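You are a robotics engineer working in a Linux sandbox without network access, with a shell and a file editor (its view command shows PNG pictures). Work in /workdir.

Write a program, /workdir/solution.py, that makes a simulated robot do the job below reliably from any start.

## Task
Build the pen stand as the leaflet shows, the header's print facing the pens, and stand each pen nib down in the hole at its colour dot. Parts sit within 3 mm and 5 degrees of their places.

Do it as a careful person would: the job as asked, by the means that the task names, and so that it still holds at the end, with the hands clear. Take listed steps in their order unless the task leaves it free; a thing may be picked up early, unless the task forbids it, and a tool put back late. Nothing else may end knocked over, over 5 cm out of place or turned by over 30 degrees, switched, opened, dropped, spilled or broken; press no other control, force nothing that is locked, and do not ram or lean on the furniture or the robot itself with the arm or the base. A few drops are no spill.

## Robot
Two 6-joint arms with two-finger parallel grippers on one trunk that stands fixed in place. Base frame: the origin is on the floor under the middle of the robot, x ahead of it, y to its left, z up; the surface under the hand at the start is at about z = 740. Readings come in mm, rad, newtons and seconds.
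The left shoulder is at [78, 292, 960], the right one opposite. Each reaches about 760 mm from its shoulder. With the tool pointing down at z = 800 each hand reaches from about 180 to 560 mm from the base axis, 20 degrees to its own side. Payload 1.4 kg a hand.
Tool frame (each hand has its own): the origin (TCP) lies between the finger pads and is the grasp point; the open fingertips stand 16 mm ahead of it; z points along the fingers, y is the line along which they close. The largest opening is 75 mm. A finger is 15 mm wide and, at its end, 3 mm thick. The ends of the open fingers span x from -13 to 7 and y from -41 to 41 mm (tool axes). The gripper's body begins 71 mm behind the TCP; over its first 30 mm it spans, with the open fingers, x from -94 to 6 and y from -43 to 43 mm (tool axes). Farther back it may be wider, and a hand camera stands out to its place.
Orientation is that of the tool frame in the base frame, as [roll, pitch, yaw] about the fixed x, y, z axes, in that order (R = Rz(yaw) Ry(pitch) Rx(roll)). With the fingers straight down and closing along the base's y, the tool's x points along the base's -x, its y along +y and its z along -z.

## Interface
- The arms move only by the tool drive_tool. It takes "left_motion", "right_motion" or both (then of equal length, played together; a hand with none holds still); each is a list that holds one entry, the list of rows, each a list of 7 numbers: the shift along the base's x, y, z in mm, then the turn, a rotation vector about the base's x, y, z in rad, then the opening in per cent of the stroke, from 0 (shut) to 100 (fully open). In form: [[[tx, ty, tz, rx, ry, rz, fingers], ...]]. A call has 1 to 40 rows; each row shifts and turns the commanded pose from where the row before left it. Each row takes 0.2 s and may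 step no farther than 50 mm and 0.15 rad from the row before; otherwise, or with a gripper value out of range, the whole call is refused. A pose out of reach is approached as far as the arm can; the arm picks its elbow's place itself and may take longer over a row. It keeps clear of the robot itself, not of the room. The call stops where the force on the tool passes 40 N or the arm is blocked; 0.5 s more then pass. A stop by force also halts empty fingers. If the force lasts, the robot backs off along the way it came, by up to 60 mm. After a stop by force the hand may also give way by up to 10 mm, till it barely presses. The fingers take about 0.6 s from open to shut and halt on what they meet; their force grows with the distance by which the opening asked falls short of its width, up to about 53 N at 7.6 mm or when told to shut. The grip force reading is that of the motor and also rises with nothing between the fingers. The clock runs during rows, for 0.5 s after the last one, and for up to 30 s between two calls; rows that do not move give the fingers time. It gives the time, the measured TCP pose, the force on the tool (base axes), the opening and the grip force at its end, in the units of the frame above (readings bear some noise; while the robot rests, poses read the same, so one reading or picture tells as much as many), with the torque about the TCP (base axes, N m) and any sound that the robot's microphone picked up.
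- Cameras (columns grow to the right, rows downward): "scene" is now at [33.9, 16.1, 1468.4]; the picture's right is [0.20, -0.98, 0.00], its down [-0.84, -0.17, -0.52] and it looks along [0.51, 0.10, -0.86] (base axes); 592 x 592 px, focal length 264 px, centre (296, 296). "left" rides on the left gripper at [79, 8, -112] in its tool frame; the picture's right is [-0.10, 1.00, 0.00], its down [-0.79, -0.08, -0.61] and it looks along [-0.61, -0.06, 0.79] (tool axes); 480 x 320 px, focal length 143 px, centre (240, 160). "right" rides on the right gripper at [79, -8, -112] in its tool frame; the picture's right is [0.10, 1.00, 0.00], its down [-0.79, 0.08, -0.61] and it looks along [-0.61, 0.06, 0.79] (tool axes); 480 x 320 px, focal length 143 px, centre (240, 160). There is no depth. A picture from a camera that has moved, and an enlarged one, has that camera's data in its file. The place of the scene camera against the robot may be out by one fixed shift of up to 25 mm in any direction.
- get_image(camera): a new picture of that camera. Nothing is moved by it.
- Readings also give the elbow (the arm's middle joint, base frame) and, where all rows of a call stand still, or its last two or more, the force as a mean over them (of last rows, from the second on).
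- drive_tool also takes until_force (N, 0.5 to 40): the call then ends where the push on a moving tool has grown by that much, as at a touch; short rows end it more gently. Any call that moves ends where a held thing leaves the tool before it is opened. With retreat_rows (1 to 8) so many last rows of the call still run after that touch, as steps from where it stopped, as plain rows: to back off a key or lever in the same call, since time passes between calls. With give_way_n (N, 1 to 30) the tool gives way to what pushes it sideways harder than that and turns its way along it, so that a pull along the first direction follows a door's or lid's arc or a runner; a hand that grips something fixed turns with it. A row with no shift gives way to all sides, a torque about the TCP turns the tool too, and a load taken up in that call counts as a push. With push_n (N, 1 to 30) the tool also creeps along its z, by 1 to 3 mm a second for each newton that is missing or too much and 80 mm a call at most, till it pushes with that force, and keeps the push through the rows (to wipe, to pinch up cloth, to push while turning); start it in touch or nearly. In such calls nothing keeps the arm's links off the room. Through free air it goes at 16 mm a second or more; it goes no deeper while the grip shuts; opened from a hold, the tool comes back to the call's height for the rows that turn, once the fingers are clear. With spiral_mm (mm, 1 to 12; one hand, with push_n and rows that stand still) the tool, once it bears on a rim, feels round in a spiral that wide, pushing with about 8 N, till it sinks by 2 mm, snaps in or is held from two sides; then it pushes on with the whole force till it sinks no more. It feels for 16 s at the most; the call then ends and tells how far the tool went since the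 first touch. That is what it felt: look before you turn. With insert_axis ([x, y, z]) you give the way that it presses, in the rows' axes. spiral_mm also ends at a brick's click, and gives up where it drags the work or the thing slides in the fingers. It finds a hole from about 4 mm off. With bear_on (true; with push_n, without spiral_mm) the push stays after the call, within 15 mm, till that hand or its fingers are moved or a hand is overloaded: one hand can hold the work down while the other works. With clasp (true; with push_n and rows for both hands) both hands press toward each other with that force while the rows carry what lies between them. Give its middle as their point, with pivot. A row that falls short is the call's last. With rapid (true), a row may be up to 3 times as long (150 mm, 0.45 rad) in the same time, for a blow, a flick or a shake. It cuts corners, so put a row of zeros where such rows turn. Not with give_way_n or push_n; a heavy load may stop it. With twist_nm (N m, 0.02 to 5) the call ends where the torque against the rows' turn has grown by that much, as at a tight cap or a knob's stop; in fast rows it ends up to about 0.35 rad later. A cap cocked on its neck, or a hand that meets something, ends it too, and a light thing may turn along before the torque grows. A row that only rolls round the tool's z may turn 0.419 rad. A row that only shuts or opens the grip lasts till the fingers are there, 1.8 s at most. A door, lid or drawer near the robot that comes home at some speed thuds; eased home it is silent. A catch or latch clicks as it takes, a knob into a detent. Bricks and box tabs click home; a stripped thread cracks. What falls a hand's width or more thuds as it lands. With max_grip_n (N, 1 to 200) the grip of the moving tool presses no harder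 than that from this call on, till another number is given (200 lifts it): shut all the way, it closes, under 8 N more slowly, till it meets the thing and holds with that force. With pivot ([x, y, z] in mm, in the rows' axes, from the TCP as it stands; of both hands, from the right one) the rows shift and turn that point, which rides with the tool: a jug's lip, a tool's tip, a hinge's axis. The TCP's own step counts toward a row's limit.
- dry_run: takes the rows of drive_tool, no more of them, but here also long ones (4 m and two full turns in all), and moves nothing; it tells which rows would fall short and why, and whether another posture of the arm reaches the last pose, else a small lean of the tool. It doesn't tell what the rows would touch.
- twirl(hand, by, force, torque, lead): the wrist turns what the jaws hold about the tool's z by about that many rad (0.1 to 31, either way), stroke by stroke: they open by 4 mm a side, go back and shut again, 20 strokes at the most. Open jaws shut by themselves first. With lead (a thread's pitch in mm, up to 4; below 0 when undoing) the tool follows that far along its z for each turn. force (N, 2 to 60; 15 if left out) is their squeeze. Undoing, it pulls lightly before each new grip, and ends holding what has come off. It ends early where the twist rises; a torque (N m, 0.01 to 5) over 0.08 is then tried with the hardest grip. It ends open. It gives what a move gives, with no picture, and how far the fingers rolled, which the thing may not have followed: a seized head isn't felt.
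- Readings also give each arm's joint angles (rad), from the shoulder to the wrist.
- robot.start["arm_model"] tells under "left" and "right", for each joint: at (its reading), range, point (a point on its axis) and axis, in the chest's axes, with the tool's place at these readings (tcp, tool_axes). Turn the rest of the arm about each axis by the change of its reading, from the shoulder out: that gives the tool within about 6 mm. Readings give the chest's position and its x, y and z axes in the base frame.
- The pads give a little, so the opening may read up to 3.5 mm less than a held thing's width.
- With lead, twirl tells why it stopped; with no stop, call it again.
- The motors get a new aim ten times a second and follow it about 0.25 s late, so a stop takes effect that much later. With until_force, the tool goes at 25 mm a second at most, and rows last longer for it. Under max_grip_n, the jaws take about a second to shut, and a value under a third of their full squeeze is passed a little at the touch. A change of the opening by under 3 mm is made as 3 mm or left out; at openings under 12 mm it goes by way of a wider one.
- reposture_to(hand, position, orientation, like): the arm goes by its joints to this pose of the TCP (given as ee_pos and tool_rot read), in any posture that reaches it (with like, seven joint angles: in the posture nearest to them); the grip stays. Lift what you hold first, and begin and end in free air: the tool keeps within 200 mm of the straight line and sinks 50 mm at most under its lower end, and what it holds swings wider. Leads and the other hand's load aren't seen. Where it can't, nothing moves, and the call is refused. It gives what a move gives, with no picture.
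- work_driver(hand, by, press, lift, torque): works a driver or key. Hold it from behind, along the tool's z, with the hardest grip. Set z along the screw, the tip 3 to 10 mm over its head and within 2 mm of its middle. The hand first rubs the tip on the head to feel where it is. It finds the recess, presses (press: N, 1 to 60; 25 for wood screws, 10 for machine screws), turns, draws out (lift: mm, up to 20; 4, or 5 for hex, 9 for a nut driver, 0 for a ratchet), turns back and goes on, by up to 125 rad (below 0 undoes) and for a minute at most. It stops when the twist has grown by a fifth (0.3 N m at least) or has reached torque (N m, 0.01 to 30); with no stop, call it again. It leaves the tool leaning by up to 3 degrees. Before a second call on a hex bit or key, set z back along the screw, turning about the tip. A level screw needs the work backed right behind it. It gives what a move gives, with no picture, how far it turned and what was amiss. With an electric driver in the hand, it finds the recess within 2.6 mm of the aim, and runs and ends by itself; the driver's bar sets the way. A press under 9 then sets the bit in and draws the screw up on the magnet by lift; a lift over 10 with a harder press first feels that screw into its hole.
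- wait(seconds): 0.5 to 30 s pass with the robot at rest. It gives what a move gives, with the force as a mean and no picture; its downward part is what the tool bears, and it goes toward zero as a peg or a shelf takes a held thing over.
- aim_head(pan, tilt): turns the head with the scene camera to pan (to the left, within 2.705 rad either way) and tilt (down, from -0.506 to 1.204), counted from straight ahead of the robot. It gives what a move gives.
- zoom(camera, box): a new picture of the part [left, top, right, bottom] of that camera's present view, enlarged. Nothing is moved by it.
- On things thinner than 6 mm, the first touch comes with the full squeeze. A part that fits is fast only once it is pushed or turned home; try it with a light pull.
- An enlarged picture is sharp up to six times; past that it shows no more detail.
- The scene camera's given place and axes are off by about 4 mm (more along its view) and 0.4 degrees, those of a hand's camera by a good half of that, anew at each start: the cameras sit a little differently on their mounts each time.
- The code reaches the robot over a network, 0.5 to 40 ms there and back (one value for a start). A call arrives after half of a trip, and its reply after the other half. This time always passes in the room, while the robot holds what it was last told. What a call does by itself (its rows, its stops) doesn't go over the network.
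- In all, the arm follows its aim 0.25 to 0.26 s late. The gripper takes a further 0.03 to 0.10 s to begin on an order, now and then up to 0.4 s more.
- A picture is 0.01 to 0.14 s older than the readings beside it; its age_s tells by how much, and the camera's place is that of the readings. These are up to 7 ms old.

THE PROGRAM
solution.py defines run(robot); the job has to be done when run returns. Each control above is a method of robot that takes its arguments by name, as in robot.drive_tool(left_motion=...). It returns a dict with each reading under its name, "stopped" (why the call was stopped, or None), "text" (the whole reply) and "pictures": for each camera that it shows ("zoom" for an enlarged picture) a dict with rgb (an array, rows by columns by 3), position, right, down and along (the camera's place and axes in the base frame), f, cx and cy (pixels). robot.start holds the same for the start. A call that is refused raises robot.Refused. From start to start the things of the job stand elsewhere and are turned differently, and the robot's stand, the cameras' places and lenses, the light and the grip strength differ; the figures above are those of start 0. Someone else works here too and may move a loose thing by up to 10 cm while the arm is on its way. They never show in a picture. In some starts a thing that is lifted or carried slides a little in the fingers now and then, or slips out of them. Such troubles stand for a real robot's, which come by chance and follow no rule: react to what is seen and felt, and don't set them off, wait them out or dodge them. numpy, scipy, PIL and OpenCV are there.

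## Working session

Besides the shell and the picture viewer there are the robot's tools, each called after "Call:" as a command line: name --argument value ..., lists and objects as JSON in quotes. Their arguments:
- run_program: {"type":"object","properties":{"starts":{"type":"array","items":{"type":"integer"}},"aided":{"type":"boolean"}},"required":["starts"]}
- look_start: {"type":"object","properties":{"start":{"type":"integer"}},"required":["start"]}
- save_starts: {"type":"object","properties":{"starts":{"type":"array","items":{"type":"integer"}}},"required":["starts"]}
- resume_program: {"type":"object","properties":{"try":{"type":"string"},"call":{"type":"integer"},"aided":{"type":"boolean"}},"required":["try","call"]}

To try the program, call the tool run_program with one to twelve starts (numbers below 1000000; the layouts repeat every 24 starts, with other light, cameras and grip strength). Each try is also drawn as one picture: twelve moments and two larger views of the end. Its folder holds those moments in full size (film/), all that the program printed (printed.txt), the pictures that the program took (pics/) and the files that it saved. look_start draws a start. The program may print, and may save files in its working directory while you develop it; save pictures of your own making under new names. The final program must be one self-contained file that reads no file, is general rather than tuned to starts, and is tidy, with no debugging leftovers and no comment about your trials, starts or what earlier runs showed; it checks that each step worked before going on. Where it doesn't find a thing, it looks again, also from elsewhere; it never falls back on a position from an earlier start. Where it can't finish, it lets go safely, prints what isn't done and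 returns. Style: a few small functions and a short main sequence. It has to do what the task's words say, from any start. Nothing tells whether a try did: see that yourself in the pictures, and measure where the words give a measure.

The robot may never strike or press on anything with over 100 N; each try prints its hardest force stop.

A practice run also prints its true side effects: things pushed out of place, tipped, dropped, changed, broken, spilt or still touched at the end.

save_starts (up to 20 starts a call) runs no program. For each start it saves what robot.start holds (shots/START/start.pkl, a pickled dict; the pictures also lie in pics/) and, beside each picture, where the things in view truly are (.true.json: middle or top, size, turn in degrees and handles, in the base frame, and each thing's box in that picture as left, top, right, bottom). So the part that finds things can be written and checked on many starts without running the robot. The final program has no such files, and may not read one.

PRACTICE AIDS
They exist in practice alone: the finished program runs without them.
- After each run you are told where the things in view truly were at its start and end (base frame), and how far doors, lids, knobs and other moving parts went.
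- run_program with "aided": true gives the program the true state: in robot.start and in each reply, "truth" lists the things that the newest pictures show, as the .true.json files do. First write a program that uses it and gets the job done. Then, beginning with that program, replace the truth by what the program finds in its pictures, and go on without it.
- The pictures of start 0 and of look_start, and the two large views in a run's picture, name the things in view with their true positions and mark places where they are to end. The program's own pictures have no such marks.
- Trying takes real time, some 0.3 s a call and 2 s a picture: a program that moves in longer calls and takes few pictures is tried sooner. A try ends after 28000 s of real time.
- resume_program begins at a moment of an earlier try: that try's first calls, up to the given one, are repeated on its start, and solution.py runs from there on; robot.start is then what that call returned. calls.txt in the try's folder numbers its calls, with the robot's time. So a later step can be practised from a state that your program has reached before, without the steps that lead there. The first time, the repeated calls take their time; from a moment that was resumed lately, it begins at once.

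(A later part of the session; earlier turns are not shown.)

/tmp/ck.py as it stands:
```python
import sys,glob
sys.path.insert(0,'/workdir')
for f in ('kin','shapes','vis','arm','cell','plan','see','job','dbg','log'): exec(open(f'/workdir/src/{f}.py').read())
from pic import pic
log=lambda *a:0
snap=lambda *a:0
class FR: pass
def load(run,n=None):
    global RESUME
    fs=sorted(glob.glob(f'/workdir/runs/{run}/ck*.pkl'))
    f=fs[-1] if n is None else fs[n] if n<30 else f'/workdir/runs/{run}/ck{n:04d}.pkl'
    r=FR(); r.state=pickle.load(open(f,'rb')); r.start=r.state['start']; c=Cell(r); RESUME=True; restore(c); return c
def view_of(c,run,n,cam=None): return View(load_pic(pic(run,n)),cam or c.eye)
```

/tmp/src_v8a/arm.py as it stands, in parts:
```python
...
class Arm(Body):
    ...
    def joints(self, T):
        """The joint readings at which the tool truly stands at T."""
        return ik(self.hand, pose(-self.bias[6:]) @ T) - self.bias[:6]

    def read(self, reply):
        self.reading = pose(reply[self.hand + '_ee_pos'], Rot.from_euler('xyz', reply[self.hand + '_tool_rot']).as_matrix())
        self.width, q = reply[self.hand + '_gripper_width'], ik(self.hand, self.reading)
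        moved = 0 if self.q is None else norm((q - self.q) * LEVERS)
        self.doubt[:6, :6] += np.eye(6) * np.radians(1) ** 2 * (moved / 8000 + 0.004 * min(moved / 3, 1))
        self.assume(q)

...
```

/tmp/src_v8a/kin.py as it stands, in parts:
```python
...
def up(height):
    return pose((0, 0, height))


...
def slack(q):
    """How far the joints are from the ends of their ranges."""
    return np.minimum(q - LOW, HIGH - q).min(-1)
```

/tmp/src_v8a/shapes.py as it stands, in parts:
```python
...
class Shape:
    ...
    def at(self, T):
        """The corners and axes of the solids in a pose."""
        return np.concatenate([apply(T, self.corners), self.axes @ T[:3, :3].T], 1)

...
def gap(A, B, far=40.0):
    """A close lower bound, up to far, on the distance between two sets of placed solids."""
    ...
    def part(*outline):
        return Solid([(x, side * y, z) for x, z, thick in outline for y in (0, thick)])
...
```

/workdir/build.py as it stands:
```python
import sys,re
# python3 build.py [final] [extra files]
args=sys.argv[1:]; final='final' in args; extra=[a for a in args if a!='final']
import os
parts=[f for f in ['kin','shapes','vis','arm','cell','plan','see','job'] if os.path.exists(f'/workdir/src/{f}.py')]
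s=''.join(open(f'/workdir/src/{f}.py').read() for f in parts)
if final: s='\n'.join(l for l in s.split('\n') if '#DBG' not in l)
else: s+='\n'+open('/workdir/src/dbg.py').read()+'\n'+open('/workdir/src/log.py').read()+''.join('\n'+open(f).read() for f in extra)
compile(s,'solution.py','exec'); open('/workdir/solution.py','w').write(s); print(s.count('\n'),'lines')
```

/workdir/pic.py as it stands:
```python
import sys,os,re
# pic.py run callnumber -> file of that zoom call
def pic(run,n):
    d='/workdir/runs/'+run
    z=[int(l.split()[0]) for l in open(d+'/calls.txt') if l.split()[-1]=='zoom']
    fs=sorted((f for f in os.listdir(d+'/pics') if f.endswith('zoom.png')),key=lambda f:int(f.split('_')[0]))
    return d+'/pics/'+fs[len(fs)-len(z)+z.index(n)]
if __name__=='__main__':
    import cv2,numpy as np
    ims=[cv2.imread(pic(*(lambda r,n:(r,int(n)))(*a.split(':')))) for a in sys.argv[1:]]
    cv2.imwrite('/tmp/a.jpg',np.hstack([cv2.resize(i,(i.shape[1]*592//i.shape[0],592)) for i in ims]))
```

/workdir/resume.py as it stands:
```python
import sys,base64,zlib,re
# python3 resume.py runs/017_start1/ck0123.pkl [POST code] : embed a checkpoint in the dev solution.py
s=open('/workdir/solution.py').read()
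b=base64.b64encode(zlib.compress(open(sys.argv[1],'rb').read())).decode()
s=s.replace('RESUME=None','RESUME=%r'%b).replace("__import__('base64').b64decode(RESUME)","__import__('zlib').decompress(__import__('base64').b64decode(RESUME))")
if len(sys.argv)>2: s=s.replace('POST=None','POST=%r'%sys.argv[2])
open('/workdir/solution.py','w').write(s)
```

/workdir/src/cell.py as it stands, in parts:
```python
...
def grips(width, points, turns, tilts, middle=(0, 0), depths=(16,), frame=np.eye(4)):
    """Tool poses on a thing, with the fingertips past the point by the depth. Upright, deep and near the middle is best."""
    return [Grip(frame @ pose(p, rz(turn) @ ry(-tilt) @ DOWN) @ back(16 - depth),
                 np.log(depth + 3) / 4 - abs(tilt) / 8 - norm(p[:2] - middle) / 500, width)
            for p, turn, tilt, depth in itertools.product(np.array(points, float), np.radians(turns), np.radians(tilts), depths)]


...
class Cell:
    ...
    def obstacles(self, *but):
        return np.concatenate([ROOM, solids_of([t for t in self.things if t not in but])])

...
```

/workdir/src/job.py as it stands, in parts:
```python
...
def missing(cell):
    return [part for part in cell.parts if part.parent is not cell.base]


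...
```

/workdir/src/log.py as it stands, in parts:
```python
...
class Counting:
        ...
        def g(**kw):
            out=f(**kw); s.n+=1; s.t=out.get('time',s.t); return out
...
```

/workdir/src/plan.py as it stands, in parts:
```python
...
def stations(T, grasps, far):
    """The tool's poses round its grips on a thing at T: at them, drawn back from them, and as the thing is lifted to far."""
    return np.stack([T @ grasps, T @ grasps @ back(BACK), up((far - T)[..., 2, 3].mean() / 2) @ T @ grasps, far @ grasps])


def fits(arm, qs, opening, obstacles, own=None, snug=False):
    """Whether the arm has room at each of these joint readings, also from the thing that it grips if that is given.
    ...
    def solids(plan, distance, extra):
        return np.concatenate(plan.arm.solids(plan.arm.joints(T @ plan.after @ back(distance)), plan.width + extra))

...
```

```bash
cd /workdir && cat > /tmp/t33.py <<'E'
exec(open('/tmp/ck.py').read())
for run,n in (('031_start15',-1),('031_start16',-1)):
    c=load(run,n); part=missing(c)[0]; ob=c.obstacles(part); G=np.stack([g.pose for g in part.grips]); print(part.berth.lift)
    for arm in c.arms:
        qs=arm.joints(stations(part.T,G,up(30)@part.T)); sl=slack(qs).min(0)
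        q2=arm.joints(stations(up(40)@part.T,G,up(65)@part.T)); s2=slack(q2).min(0)
        for i in np.flatnonzero(sl>0.04):
            if part.grips[i].width==52:
                f,p,l=arm.solids(qs[0,i],62); own=part.shape.at(part.T)
                print(arm.hand,i,round(sl[i],2),round(s2[i],2),fits(arm,qs[[0,2,3],i],52,ob,None,True),fits(arm,qs[:2,i],62,ob,own,True),round(gap(np.concatenate([p,l[2:]]),own,30)),qs[0,i])
E
python3 /tmp/t33.py
```

```text
30
left 164 0.11 -0.23 True True 30 [0.03 1.23 0.7  1.23 1.59 0.63]
30
left 132 0.52 0.52 False False 30 [ 1.25  0.85  2.22  0.19  2.59 -1.4 ]
left 135 0.38 0.38 False False 30 [1.08 0.52 2.37 0.12 2.58 1.44]
left 136 0.52 0.52 False False 30 [ 1.3   0.88  2.19  0.27  2.58 -1.31]
left 139 0.29 0.29 False False 30 [1.13 0.55 2.35 0.19 2.59 1.53]
left 140 0.57 0.57 False False 30 [ 1.21  0.74  2.28  0.16  2.45 -1.49]
left 143 0.53 0.53 True False 30 [1.   0.45 2.38 0.12 2.43 1.35]
left 144 0.65 0.65 False False 30 [ 1.26  0.77  2.25  0.21  2.45 -1.41]
left 147 0.46 0.46 False False 30 [1.05 0.48 2.37 0.16 2.44 1.42]
left 148 0.49 0.49 False False 30 [ 1.16  0.65  2.32  0.15  2.31 -1.57]
left 151 0.66 0.66 True False 30 [0.93 0.41 2.37 0.15 2.28 1.28]
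left 152 0.56 0.56 False False 30 [ 1.21  0.67  2.3   0.19  2.31 -1.5 ]
left 155 0.59 0.59 True False 30 [0.97 0.43 2.37 0.17 2.29 1.34]
left 156 0.4 0.4 False False 30 [ 1.08  0.55  2.35  0.18  2.13 -1.66]
left 159 0.73 0.78 False False 30 [0.82 0.39 2.32 0.22 2.09 1.19]
left 160 0.46 0.46 False False 30 [ 1.13  0.57  2.34  0.2   2.14 -1.6 ]
left 163 0.72 0.73 False False 30 [0.87 0.4  2.34 0.22 2.1  1.24]
left 164 0.3 0.3 True False 30 [ 0.97  0.46  2.34  0.25  1.91 -1.76]
left 167 0.81 0.86 True False 30 [0.71 0.42 2.24 0.32 1.87 1.1 ]
left 168 0.35 0.35 True False 30 [ 1.02  0.48  2.34  0.25  1.92 -1.71]
left 171 0.79 0.83 False False 30 [0.75 0.42 2.26 0.3  1.88 1.15]
right 135 0.82 0.82 False False 30 [ 1.23  0.72  2.11 -0.5   2.24  0.45]
right 139 0.8 0.8 False False 30 [ 1.25  0.71  2.15 -0.52  2.25  0.48]
right 143 0.92 0.92 True False 30 [ 1.19  0.7   2.   -0.23  2.15  0.51]
right 147 0.9 0.9 False False 30 [ 1.21  0.69  2.05 -0.26  2.16  0.53]
right 151 1.03 1.03 True False 30 [1.15 0.71 1.87 0.01 2.05 0.54]
right 155 1.01 1.01 True False 30 [ 1.18  0.69  1.92 -0.02  2.07  0.56]
right 159 1.15 1.02 False False 30 [1.11 0.77 1.67 0.29 1.94 0.56]
right 163 1.14 1.05 False False 30 [1.13 0.74 1.74 0.26 1.95 0.58]
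right 167 0.82 0.69 True False 30 [1.06 0.89 1.39 0.62 1.81 0.57]
right 171 0.86 0.73 False False 30 [1.08 0.86 1.47 0.57 1.82 0.59]
```

```bash
cd /workdir && cat > /tmp/t33.py <<'E'
exec(open('/tmp/ck.py').read())
c=load('031_start16',-1); part=missing(c)[0]; ob=c.obstacles(part); G=np.stack([g.pose for g in part.grips])
for arm in c.arms:
    qs=arm.joints(stations(part.T,G,up(30)@part.T))
    for i in (151,167):
        for k in range(4):
            f,p,l=arm.solids(qs[k,i],62)
            print(arm.hand,i,k,round(f[:,:16,2].min()-740),[round(gap(s,ob[1:],30),1) for s in (f,p,l[1:])],gap(f,ob[1:],3),gap(p,ob,8),gap(l[1:],ob,11),gap(np.concatenate([p,l[2:]]),part.shape.at(part.T),7),[t.name for t in c.things if t is not part and gap(np.concatenate([f,p,l[1:]]),t.shape.at(t.T))<8])
E
python3 /tmp/t33.py
```

```text
left 151 0 8 [30, 30, 30] 3 8 11 7 []
left 151 1 42 [30, np.float64(-6.7), 30] 3 -6.718804706303956 11 7 []
left 151 2 23 [30, np.float64(26.1), 30] 3 8 11 7 []
left 151 3 38 [30, np.float64(15.3), 30] 3 8 11 7 []
left 167 0 8 [30, np.float64(13.1), 30] 3 8 11 7 []
left 167 1 50 [30, np.float64(-6.9), 30] 3 -6.8788700800115805 11 7 []
left 167 2 23 [30, np.float64(7.3), 30] 3 7.2839110004115355 11 7 []
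left 167 3 38 [30, np.float64(7.3), 30] 3 7.283911000411649 11 7 []
right 151 0 8 [30, 30, 30] 3 8 11 7 []
right 151 1 42 [30, np.float64(-4.7), 30] 3 -4.713463054498675 11 7 []
right 151 2 23 [30, np.float64(28.1), 30] 3 8 11 7 []
right 151 3 38 [30, np.float64(16.6), 30] 3 8 11 7 []
right 167 0 8 [30, np.float64(18.4), 30] 3 8 11 7 []
right 167 1 50 [30, np.float64(-0.1), 30] 3 -0.11127707407254661 11 7 []
right 167 2 23 [30, np.float64(14.1), 30] 3 8 11 7 []
right 167 3 38 [30, np.float64(14.1), 30] 3 8 11 7 []
```

```bash
cd /workdir && python3 build.py && python3 resume.py runs/032_start7/ck0244.pkl
```

```text
1988 lines
```

Call:
resume_program --try "032_start7" --call 244 --aided true

```text
start 7: the program ran to its end; ended at 1139 s after 441 calls; force stops 0; side effects: none; picture: runs/033_start7/film.png
truly, at the start (base frame, mm): pen stand base middle [462.0, 41.0, 751.0], turned 82.0 degrees; side panel middle [455.0, 262.0, 809.0], turned 8.0 degrees; side panel middle [510.0, 267.0, 809.0], turned -172.0 degrees; header board middle [574.0, 285.0, 871.0], turned -82.0 degrees; step block middle [304.0, -26.0, 763.0], turned -73.0 degrees; three-hole plate middle [415.0, -290.0, 757.0], turned -76.0 degrees; two-hole plate middle [337.0, -309.0, 757.0], turned -76.0 degrees; stick pen middle [528.0, -174.0, 820.0], turned -94.0 degrees; stick pen middle [525.0, -216.0, 820.0], turned -94.0 degrees; stick pen middle [522.0, -258.0, 820.0], turned -94.0 degrees; stick pen middle [520.0, -300.0, 820.0], turned -94.0 degrees; stick pen middle [517.0, -342.0, 820.0], turned -94.0 degrees; plate rest middle [376.0, -300.0, 747.0], turned -76.0 degrees; slotted block middle [514.0, 277.0, 753.0], turned -82.0 degrees; pen block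 middle [522.0, -256.0, 760.0], turned -94.0 degrees
truly, at the end (base frame, mm): pen stand base middle [429.0, 26.0, 751.0], turned -86.0 degrees; side panel middle [425.0, -55.0, 805.0], turned -86.0 degrees; side panel middle [414.0, 105.0, 805.0], turned -86.0 degrees; header board middle [485.0, 29.0, 867.0], turned -86.0 degrees; step block middle [446.0, 27.0, 779.0], turned -86.0 degrees; three-hole plate middle [391.0, 23.0, 815.0], turned -86.0 degrees; two-hole plate middle [446.0, 27.0, 857.0], turned -86.0 degrees; stick pen middle [444.0, 57.0, 858.0], turned -55.0 degrees; stick pen middle [395.0, -23.0, 818.0], turned -56.0 degrees; stick pen middle [388.0, 69.0, 818.0], turned -55.0 degrees; stick pen middle [448.0, -4.0, 858.0], turned -56.0 degrees; stick pen middle [391.0, 23.0, 818.0], turned -41.0 degrees; plate rest middle [376.0, -300.0, 747.0], turned -76.0 degrees
The pen stand is built and filled.
```

```bash
cd /workdir; awk '/PICK header/{f=1} f' runs/033_start7/log.txt | head -40 | cut -c1-170; grep -n "in hand \[" runs/033_start7/log.txt | grep -v "part off"
```

```text
PICK header left 0.21 [ 30.   0. 222.   0. 120.   0.] (np.int64(53), np.int64(53))
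   route left 4 22 21 25
  look 57 header:79/95 rack:98/80 all 89/95 z 2.2
    settle left [-0.22 -0.78 -0.66  0.04 -0.15  0.05] 1.1 [0. 0. 0. 0. 0. 0.]
  look 58 header:90/95 rack:76/80 all 89/95 z 2.1
    settle left [-1.29  1.3  -2.23 -0.1   0.07  0.03] 2.9 [0. 0. 0. 0. 0. 0.]
    settle left [ 2.39 -1.96  1.45 -0.02  0.07 -0.28] 3.4 [ 0.14 -0.39  1.17 -0.9  -0.04  0.19]
    settle left [-0.28 -0.18 -1.48 -0.1   0.05  0.24] 1.5 [ 0.1  -0.02  0.24 -0.29 -0.09  0.01]
   at grasp [-0.28 -0.18 -1.48 -0.1   0.05  0.24]
   width header 2.2
    settle left [ 1.71 -0.15  2.02 -0.06  0.27 -0.04] 2.7 [ 0.12  0.06  0.17 -0.31 -0.11  0.1 ]
  look 59 header:34/22 all 34/22 z 2.0
   SUSPECTS ['header', 'left hand']
  look 60 header:70/58 all 70/58 z 3.5
   DROPPED ['left']
  look 61 header:68 all 68 z 3.6
   in hand [18.31  0.3  -4.58  0.01 -9.42  0.4 ] 2.2
    settle left [ 3.8  -0.36  3.03  0.2   0.6  -0.49] 5.0 [ 0.12  0.06  0.17 -0.31 -0.11  0.1 ]
    settle left [ 1.51 -0.42  1.28  0.07  0.25 -0.14] 2.1 [ 0.06 -0.04  0.12 -0.34 -0.26  0.07]
  look 62 header:97/58 all 97/58 z 2.3
   SUSPECTS ['left hand']
  look 63 header:97/71 all 97/71 z 1.9
   in hand [17.24 -0.23 -5.6   0.05 -9.45  0.28] 2.2
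   route left 2 22 12 14
   watch 8 [np.float64(0.367), np.float64(0.514), np.float64(0.563)] False
   route right 1 22 60 45
  look 64 base:98/80/72 rights:96/73/89 leftsi:94/80/97 stepbl:95/80/95 header:90/74/99 all 96/72/89 z 2.0
   part off 29 [-7.7   8.47 -4.68 -0.29  0.83 -0.34] in hand [17.23 -0.76 -5.92  0.22 -9.06  0.21]
    settle left [ 2.79 -0.75  1.13  0.45  0.37 -0.31] 4.8 [0. 0. 0. 0. 0. 0.]
    settle left [ 0.96 -1.73 -0.1   0.09  0.07 -0.26] 3.1 [ 0.04 -0.36  0.28 -0.6   0.07  0.21]
    settle left [ 2.81  1.01  1.77  0.09  0.48 -0.13] 4.2 [ 0.03 -0.16 -0.11 -0.47  0.08  0.12]
  look 65 base:98/80/68 rights:97/91/90 leftsi:92/80/98 stepbl:93/80/92 header:89/64/96 all 95/86/88 z 1.1
   part off 19 [-1.42 -0.14 -0.19 -0.12  0.38  0.06] in hand [17.61 -0.99 -5.79  0.17 -9.14  0.17]
    settle left [-1.32 -0.16  0.18 -0.29  0.15  0.14] 1.5 [ 0.03 -0.34  0.06 -0.62 -0.    0.19]
    settle left [-0.65 -0.26 -0.76 -0.2  -0.13  0.08] 1.2 [-0.03 -0.31  0.07 -0.58 -0.13  0.14]
    settle left [ 1.42 -1.36  1.07  0.    0.03 -0.18] 2.8 [-0.03 -0.18 -0.11 -0.43 -0.15  0.1 ]
  look 66 base:98/80/71 rights:95/90/90 leftsi:91/80/98 stepbl:94/80/94 header:88/74/96 all 94/88/89 z 1.1
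   part off 19 [-0.3  -2.13 -1.49 -0.2   0.08 -0.06] in hand [17.24 -0.89 -5.9   0.25 -9.08  0.22]
    settle left [-0.96  0.11 -0.6  -0.18  0.01 -0.08] 1.2 [-0.06 -0.05 -0.45 -0.22 -0.17  0.03]
    settle left [-0.67  0.61 -0.32 -0.12 -0.08  0.22] 1.9 [-0.07 -0.03 -0.42 -0.22 -0.22 -0.04]
52:   in hand [18.31  0.3  -4.58  0.01 -9.42  0.4 ] 2.2
58:   in hand [17.24 -0.23 -5.6   0.05 -9.45  0.28] 2.2
95:   in hand [-2.   -0.    0.71 -0.42  0.05 -0.12] 45.4
138:   in hand [ 0.84 -0.51 -0.04 -0.42  0.31 -0.51] 45.4
181:   in hand [-0.15  0.51 -0.81  0.17  0.07 -0.14] 9.7
231:   in hand [ 0.3  -0.39 -0.61 -0.37 -0.2   0.31] 9.7
271:   in hand [ 0.36  0.53  1.34  0.45  0.57 -0.27] 9.7
301:   in hand [ 0.83 -0.51 -0.75  0.07 -0.32 -0.02] 9.7
332:   in hand [-0.01  0.49 -2.44  0.52 -0.14 -0.2 ] 9.7
```

```bash
cd /workdir && cat resume.py; grep -n "CHECKPOINT\|TROUBLE" runs/032_start3/log.txt | tail -12; grep -n "CHECKPOINT\|TROUBLE" runs/032_start17/log.txt | tail -16; sed -n 439,446p runs/032_start3/calls.txt | tr '\n' ';'
```

```text
import sys,base64,zlib,re
# python3 resume.py runs/017_start1/ck0123.pkl [POST code] : embed a checkpoint in the dev solution.py
s=open('/workdir/solution.py').read()
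b=base64.b64encode(zlib.compress(open(sys.argv[1],'rb').read())).decode()
s=s.replace('RESUME=None','RESUME=%r'%b).replace("__import__('base64').b64decode(RESUME)","__import__('zlib').decompress(__import__('base64').b64decode(RESUME))")
if len(sys.argv)>2: s=s.replace('POST=None','POST=%r'%sys.argv[2])
open('/workdir/solution.py','w').write(s)
252:TROUBLE test drop call 309
279:CHECKPOINT 327 t 551.8
316:CHECKPOINT 375 t 635.4
323:CHECKPOINT 381 t 649.8
356:CHECKPOINT 423 t 717.9
370:TROUBLE test drop call 439
416:TROUBLE the pen is not to be seen call 470
463:TROUBLE the pen is not where it was call 501
503:TROUBLE the pen is not where it was call 525
543:TROUBLE the pen is not where it was call 549
578:TROUBLE the pen is not where it was call 569
618:TROUBLE the pen is not where it was call 593
381:CHECKPOINT 207 t 367.7
408:CHECKPOINT 244 t 431.4
442:CHECKPOINT 288 t 507.8
476:CHECKPOINT 331 t 576.8
491:TROUBLE test drop call 349
521:CHECKPOINT 368 t 649.5
522:TROUBLE no hand can take the back plate to its place call 368
544:CHECKPOINT 379 t 699.0
545:TROUBLE no hand can take the back plate to its place call 379
567:CHECKPOINT 389 t 745.7
568:TROUBLE no hand can take the back plate to its place call 389
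600:TROUBLE the back plate is not to be seen call 408
641:CHECKPOINT 439 t 871.6
642:TROUBLE no hand can take the back plate to its place call 439
664:CHECKPOINT 449 t 918.2
665:TROUBLE no hand can take the back plate to its place call 449
439 744.9 s drive_tool;440 746.0 s drive_tool;441 747.1 s drive_tool;442 748.3 s drive_tool;443 753.0 s drive_tool;444 758.7 s drive_tool;445 758.8 s zoom;446 761.0 s zoom;
```

```bash
cd /workdir && python3 build.py && python3 resume.py runs/032_start17/ck0368.pkl "missing(cell)[0].local=AWAY"
```

```text
1988 lines
```

Call:
resume_program --try "032_start17" --call 368 --aided true

```text
start 17: the program ran to its end; ended at 1228 s after 322 calls; force stops 0; side effects: none; picture: runs/034_start17/film.png
truly, at the start (base frame, mm): pen stand base middle [441.0, -82.0, 751.0], turned 164.0 degrees; side panel middle [272.0, 164.0, 809.0], turned -14.0 degrees; side panel middle [325.0, 149.0, 809.0], turned 166.0 degrees; header board middle [390.0, 142.0, 871.0], turned -104.0 degrees; step block middle [222.0, -152.0, 763.0], turned -86.0 degrees; three-hole plate middle [319.0, -393.0, 757.0], turned -96.0 degrees; two-hole plate middle [240.0, -384.0, 757.0], turned -96.0 degrees; stick pen middle [517.0, -281.0, 820.0], turned -115.0 degrees; stick pen middle [500.0, -319.0, 820.0], turned -115.0 degrees; stick pen middle [482.0, -357.0, 820.0], turned -115.0 degrees; stick pen middle [465.0, -395.0, 820.0], turned -115.0 degrees; stick pen middle [447.0, -434.0, 820.0], turned -115.0 degrees; slotted block middle [332.0, 157.0, 753.0], turned -104.0 degrees; plate rest middle [279.0, -388.0, 747.0], turned -96.0 degrees; pen block middle [483.0, -356.0, 760.0], turned -115.0 degrees
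truly, at the end (base frame, mm): pen stand base middle [424.0, -92.0, 751.0], turned -83.0 degrees; side panel middle [425.0, -173.0, 805.0], turned -83.0 degrees; side panel middle [405.0, -14.0, 805.0], turned -83.0 degrees; header board middle [480.0, -85.0, 867.0], turned -83.0 degrees; step block middle [442.0, -90.0, 779.0], turned -83.0 degrees; three-hole plate middle [386.0, -97.0, 815.0], turned -83.0 degrees; two-hole plate middle [442.0, -90.0, 857.0], turned -83.0 degrees; stick pen middle [438.0, -61.0, 858.0], turned -83.0 degrees; stick pen middle [391.0, -142.0, 818.0], turned -83.0 degrees; stick pen middle [380.0, -51.0, 818.0], turned -69.0 degrees; stick pen middle [445.0, -120.0, 858.0], turned -69.0 degrees; stick pen middle [386.0, -96.0, 818.0], turned -68.0 degrees; plate rest middle [279.0, -388.0, 747.0], turned -96.0 degrees; short ruler middle [303.0, 753.0, 842.0], turned 84.0 degrees; long ruler middle [408.0, 737.0, 867.0], turned -96.0 degrees; pen block middle [482.0, -356.0, 760.0], turned -115.0 degrees
The pen stand is built and filled.
```

```bash
cd /workdir && python3 build.py && python3 resume.py runs/032_start3/ck0423.pkl "parked_now(cell,444); missing(cell)[0].come_loose(AWAY)"
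```

```text
1988 lines
```

Call:
resume_program --try "032_start3" --call 444 --aided true

```text
start 3: the program ran to its end; ended at 1104 s after 210 calls; force stops 0; side effects: none; picture: runs/035_start3/film.png
truly, at the start (base frame, mm): pen stand base middle [496.0, 68.0, 751.0], turned 180.0 degrees; side panel middle [301.0, 269.0, 809.0], turned 9.0 degrees; side panel middle [356.0, 275.0, 809.0], turned -171.0 degrees; header board middle [419.0, 294.0, 871.0], turned -81.0 degrees; step block middle [335.0, -100.0, 763.0], turned -179.0 degrees; three-hole plate middle [392.0, -257.0, 757.0], turned -79.0 degrees; two-hole plate middle [314.0, -272.0, 757.0], turned -79.0 degrees; stick pen middle [553.0, -204.0, 820.0], turned -103.0 degrees; stick pen middle [544.0, -245.0, 820.0], turned -103.0 degrees; stick pen middle [534.0, -286.0, 820.0], turned -103.0 degrees; stick pen middle [524.0, -327.0, 820.0], turned -103.0 degrees; stick pen middle [514.0, -368.0, 820.0], turned -103.0 degrees; plate rest middle [353.0, -264.0, 747.0], turned -79.0 degrees; slotted block middle [360.0, 285.0, 753.0], turned -81.0 degrees; pen block middle [534.0, -284.0, 760.0], turned -103.0 degrees
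truly, at the end (base frame, mm): pen stand base middle [469.0, 39.0, 751.0], turned -84.0 degrees; side panel middle [469.0, -41.0, 805.0], turned -83.0 degrees; side panel middle [451.0, 117.0, 805.0], turned -83.0 degrees; header board middle [525.0, 45.0, 867.0], turned -84.0 degrees; step block middle [488.0, 41.0, 779.0], turned 97.0 degrees; three-hole plate middle [431.0, 34.0, 815.0], turned -83.0 degrees; two-hole plate middle [487.0, 42.0, 857.0], turned 97.0 degrees; stick pen middle [483.0, 71.0, 858.0], turned -69.0 degrees; stick pen middle [436.0, -12.0, 818.0], turned -69.0 degrees; stick pen middle [425.0, 79.0, 818.0], turned -54.0 degrees; stick pen middle [491.0, 11.0, 858.0], turned -78.0 degrees; stick pen middle [431.0, 33.0, 818.0], turned -54.0 degrees; slotted block middle [359.0, 291.0, 753.0], turned -81.0 degrees; plate rest middle [353.0, -264.0, 747.0], turned -79.0 degrees
The pen stand is built and filled.
```

```bash
cd /workdir && python3 build.py final && python3 - <<'E'
import ast,re,collections
s=open('/workdir/solution.py').read(); t=ast.parse(s)
words=collections.Counter(re.findall(r'\w+',re.sub(r'""".*?"""','',s,flags=re.S)))
for n in ast.walk(t):
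    if isinstance(n,(ast.FunctionDef,ast.ClassDef)) and words[n.name]<2 and not n.name.startswith('__'): print('unused',n.name)
for n in t.body:
    if isinstance(n,ast.Assign):
        for x in ast.walk(n.targets[0]):
            if isinstance(x,ast.Name) and words[x.id]<2: print('unused const',x.id)
for f in ast.walk(t):
    if isinstance(f,ast.FunctionDef):
        st={x.id for x in ast.walk(f) if isinstance(x,ast.Name) and isinstance(x.ctx,ast.Store)}|{a.arg for a in f.args.args}
        ld={x.id for x in ast.walk(f) if isinstance(x,ast.Name) and isinstance(x.ctx,ast.Load)}
        u=st-ld-{'_','self'}
        if u: print(f.name,'unused locals',u)
        if f.end_lineno-f.lineno>26: print('long',f.name,f.end_lineno-f.lineno)
attrs=collections.Counter(x.attr for x in ast.walk(t) if isinstance(x,ast.Attribute) and isinstance(x.ctx,ast.Load))
print({x.attr for x in ast.walk(t) if isinstance(x,ast.Attribute) and isinstance(x.ctx,ast.Store)}-set(attrs))
L=s.split('\n')
print([(k,sum(len(l)>k for l in L)) for k in (100,120,130,140)])
for i,l in enumerate(L):
    if len(l)>135: print(i+1,len(l),l.strip()[:200])
E
```

```text
1853 lines
unused run
unused attach
long transfers 29
long measure 30
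learn unused locals {'z'}
{'rest'}
[(100, 235), (120, 94), (130, 29), (140, 5)]
322 136 s = Shape(part((-5, 16, 2.5), (6, 16, 2.5), (7, -8, 6), (-27, -8, 6)), part((7, -8, 6), (-27, -8, 6), (7, -60, 26), (-70, -60, 26)),
399 136 t = -(solid.faces[:, :3] @ start + solid.faces[:, 3] + (0.4 if body is own else -0.8)) / np.where(rate == 0, 1e-9, rate)
462 146 then = cv2.warpAffine(old.rgb, np.c_[scale * np.eye(2), old.c - scale * self.c], self.size, flags=cv2.INTER_LINEAR | cv2.WARP_INVERSE_MAP)
475 140 self._maps = np.stack([cv2.distanceTransform((~edges | (np.abs((turn - k + 4) % 8 - 4) > 0.9)).astype(np.uint8), cv2.DIST_L2, 3)
620 142 found += [(cost[i], x + shifts[i, 0], y + shifts[i, 1], 80 * np.cos(yaw), 80 * np.sin(yaw), 99 * k) for i in np.argsort(cost)[:4]]
885 136 The part comes to it from the approach. Over the last stretch, depth, it is guided; the very last bit, fall, it may slide by itself.
940 136 Thing('rack', slab(170, 170, 26, 1), WOOD, grips(22, [(x, -74, 26) for x in (-12, 8, 28)], (0, 180), rims, (0, -74), (8,))),
952 148 rests=[ry(np.pi / 2), ry(-np.pi / 2)], spares=pinches(52, 3, [(0, 28, 80), (0, 28, 95)], (0, 180)) + faces([(0, -34, 56)], most=63))
960 143 rect(0, 0, 132, 42, 0), HALF_TURNS, rests=[rx(0), rx(np.pi / 2), rx(np.pi), ry(np.pi / 2)], spares=over(1) + over(2) + over(3))
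964 138 points = [(x, 0, z) for x in (0, 30, -30, 60, -60) for z in (222, 205, 190)] + [(x, 0, z) for x in (-62, 62) for z in (165, 135, 105)]
980 139 return Part('pen', pen_shape(), None, grips(11, [(0, 0, 132)], (0,), range(0, 71, 10)), Slot(pose((x, 0, 6)), tray, (0, 0, 50), 34, 4),
1145 141 return (gap(holding, taking, 7) > 6 and gap(going, taking, 7) > 6 and gap(holding, coming) > 30 and gap(part.shape.at(T), obstacles) > 39
1146 137 and all(plan.arm.room(plan.arm.joints(T @ plan.after @ back(d)), obstacles) > 39 for plan in (give, take) for d in (0, FAR)))
1201 140 n = next((i for i, own in zip(range(qs.shape[1]), owns) if not fits(arm, qs[:, i], grip.width + WIDE, obstacles, own)), qs.shape[1])
1497 136 views = [cell.shoot(camera, corners(*things) if around is None else around) for camera in [cell.eye] + [arm.camera for arm in arms]]
1501 137 suspects = [t for t in things if fit.support(t, unseen=0.8) < 0.52] + [arm for arm, view in zip(arms, views[1:]) if view not in good]
1764 138 dots, tints = ([view.colour(points) for view in [cell.shoot(cell.eye, np.vstack(sets))] for points in sets] for sets in (spots, caps))
```

```bash
cd /workdir && awk 'length>128 {print FILENAME": "$0}' src/{kin,shapes,vis,arm,cell,plan,see,job}.py | grep -v "#DBG" | sed 's/^src\///'
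```

```text
shapes.py:         self.middle, self.spots = (self.corners.min((0, 1)) + self.corners.max((0, 1))) / 2, np.vstack([s.spots for s in solids])
shapes.py:     return s.fill(box((-98, 98), (-70, 70), (0, 14)), box((-98, 98), (-70, -3.5), (14, 22)), box((-98, 98), (39.5, 70), (14, 22)),
shapes.py:     s = Shape(part((-5, 16, 2.5), (6, 16, 2.5), (7, -8, 6), (-27, -8, 6)), part((7, -8, 6), (-27, -8, 6), (7, -60, 26), (-70, -60, 26)),
shapes.py:                Solid([(x, y, z) for y in (-34, 34) for x, z in ((32, -25), (-25, -32), (-60, 10), (-60, 74), (0, 74), (32, 25))])))
vis.py:                 t = -(solid.faces[:, :3] @ start + solid.faces[:, 3] + (0.4 if body is own else -0.8)) / np.where(rate == 0, 1e-9, rate)
vis.py:         then = cv2.warpAffine(old.rgb, np.c_[scale * np.eye(2), old.c - scale * self.c], self.size, flags=cv2.INTER_LINEAR | cv2.WARP_INVERSE_MAP)
vis.py:             self._maps = np.stack([cv2.distanceTransform((~edges | (np.abs((turn - k + 4) % 8 - 4) > 0.9)).astype(np.uint8), cv2.DIST_L2, 3)
vis.py:     alike = cv2.dilate(likeness(view.rgb, body.tint), np.ones((5, 5))) if body.fallen and body.tint is not None else 0 * view.taken
vis.py:             found += [(cost[i], x + shifts[i, 0], y + shifts[i, 1], 80 * np.cos(yaw), 80 * np.sin(yaw), 99 * k) for i in np.argsort(cost)[:4]]
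vis.py:     return [flat(x, y, np.arctan2(s, c)) @ rests[round(k / 99)] for x, y, c, s, k in distinct(np.array(sorted(found))[:, 1:], 22, 12)]
arm.py:             self.trim, self.gain = (self.trim + self.gain * (self.joints(T) - self.q)).clip(-0.03, 0.03), max(0.55 * self.gain, 0.3)
arm.py:             stops.append(next(k for k in range(len(route) - 1, here, -1) if k == here + 1 or self.advance(route[here], route[k]) == 1))
cell.py:             for p, turn, tilt, depth in itertools.product(np.array(points, float), np.radians(turns), np.radians(tilts), depths)]
cell.py:     The part comes to it from the approach. Over the last stretch, depth, it is guided; the very last bit, fall, it may slide by itself.
cell.py:         self.place, self.guides, self.turns, self.wobble, self.spares = place, np.array(guides, float), turns, wobble, list(spares)
cell.py:             Thing('rack', slab(170, 170, 26, 1), WOOD, grips(22, [(x, -74, 26) for x in (-12, 8, 28)], (0, 180), rims, (0, -74), (8,))),
cell.py:                 rests=[ry(np.pi / 2), ry(-np.pi / 2)], spares=pinches(52, 3, [(0, 28, 80), (0, 28, 95)], (0, 180)) + faces([(0, -34, 56)], most=63))
cell.py:                 rect(0, 0, 132, 42, 0), HALF_TURNS, rests=[rx(0), rx(np.pi / 2), rx(np.pi), ry(np.pi / 2)], spares=over(1) + over(2) + over(3))
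cell.py:     points = [(x, 0, z) for x in (0, 30, -30, 60, -60) for z in (222, 205, 190)] + [(x, 0, z) for x in (-62, 62) for z in (165, 135, 105)]
cell.py:     on_edge = grips(6, [(x, 0, 23) for x in (0, 30, -30, 60, -60)], (0, 180), range(-60, 61, 15), frame=pose((0, 0, 3), rx(np.pi / 2)))
cell.py:                 Slot(pose((0, y, 14)), rest), Slot(pose(place), base, (0, -12, 28), 10, 4), [(-80, 0, 0), (80, 0, 0)], HALF_TURNS,
cell.py:     return Part('pen', pen_shape(), None, grips(11, [(0, 0, 132)], (0,), range(0, 71, 10)), Slot(pose((x, 0, 6)), tray, (0, 0, 50), 34, 4),
plan.py:     """The tool's pose at which its load's lowest point is higher by so much. The load swings if the hand doesn't reach otherwise."""
plan.py:                 or gap(links[1:], obstacles, 11) < 10 or own is not None and gap(np.concatenate([palm, links[2:]]), own, 7) < 6):
plan.py:     """The ways to take a part and put it in a slot, best first. The slot should stay in reach if the part slides in the fingers.
plan.py:     qs = {(arm, k): arm.joints(stations(T, part.turns @ grasps[:, None], far)) for arm in arms for k, (T, far) in enumerate(ends)}
plan.py:         slid = slack(arm.joints(np.stack([T @ part.turns @ grasps[:, None] @ slide for T in ends[1] for slide in SLIDES]))).min(0)
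plan.py:         return max([0, *itertools.takewhile(lambda e: fits(arm, at[:2], min(widths[g] + e, STROKE), obstacles, own, snug), extras)])
plan.py:     return (gap(holding, taking, 7) > 6 and gap(going, taking, 7) > 6 and gap(holding, coming) > 30 and gap(part.shape.at(T), obstacles) > 39
plan.py:             and all(plan.arm.room(plan.arm.joints(T @ plan.after @ back(d)), obstacles) > 39 for plan in (give, take) for d in (0, FAR)))
plan.py:         n = next((i for i, own in zip(range(qs.shape[1]), owns) if not fits(arm, qs[:, i], grip.width + WIDE, obstacles, own)), qs.shape[1])
plan.py:     spots = [flat(x, y, np.radians(yaw)) for x in range(320, 481, 20) for y in range(-100, 201, 20) for yaw in range(-102, -65, 9)]
see.py:     """Try a thing, with what it holds, in each of the poses, and leave it in the one that fits the picture best. Gives a score."""
see.py:     What doesn't agree is searched for more widely, and a view that still doesn't is left out. The first of each group has to show.
see.py:     views = [cell.shoot(camera, corners(*things) if around is None else around) for camera in [cell.eye] + [arm.camera for arm in arms]]
see.py:     suspects = [t for t in things if fit.support(t, unseen=0.8) < 0.52] + [arm for arm, view in zip(arms, views[1:]) if view not in good]
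job.py:     part.doubt = spread((0.7, 0.7, 1.5), np.multiply(part.wobble, 5) + 0.3) if slot.parent else spread((3, 3, 0.5), (0.5, 0.5, 2))
job.py:     dots, tints = ([view.colour(points) for view in [cell.shoot(cell.eye, np.vstack(sets))] for points in sets] for sets in (spots, caps))
```

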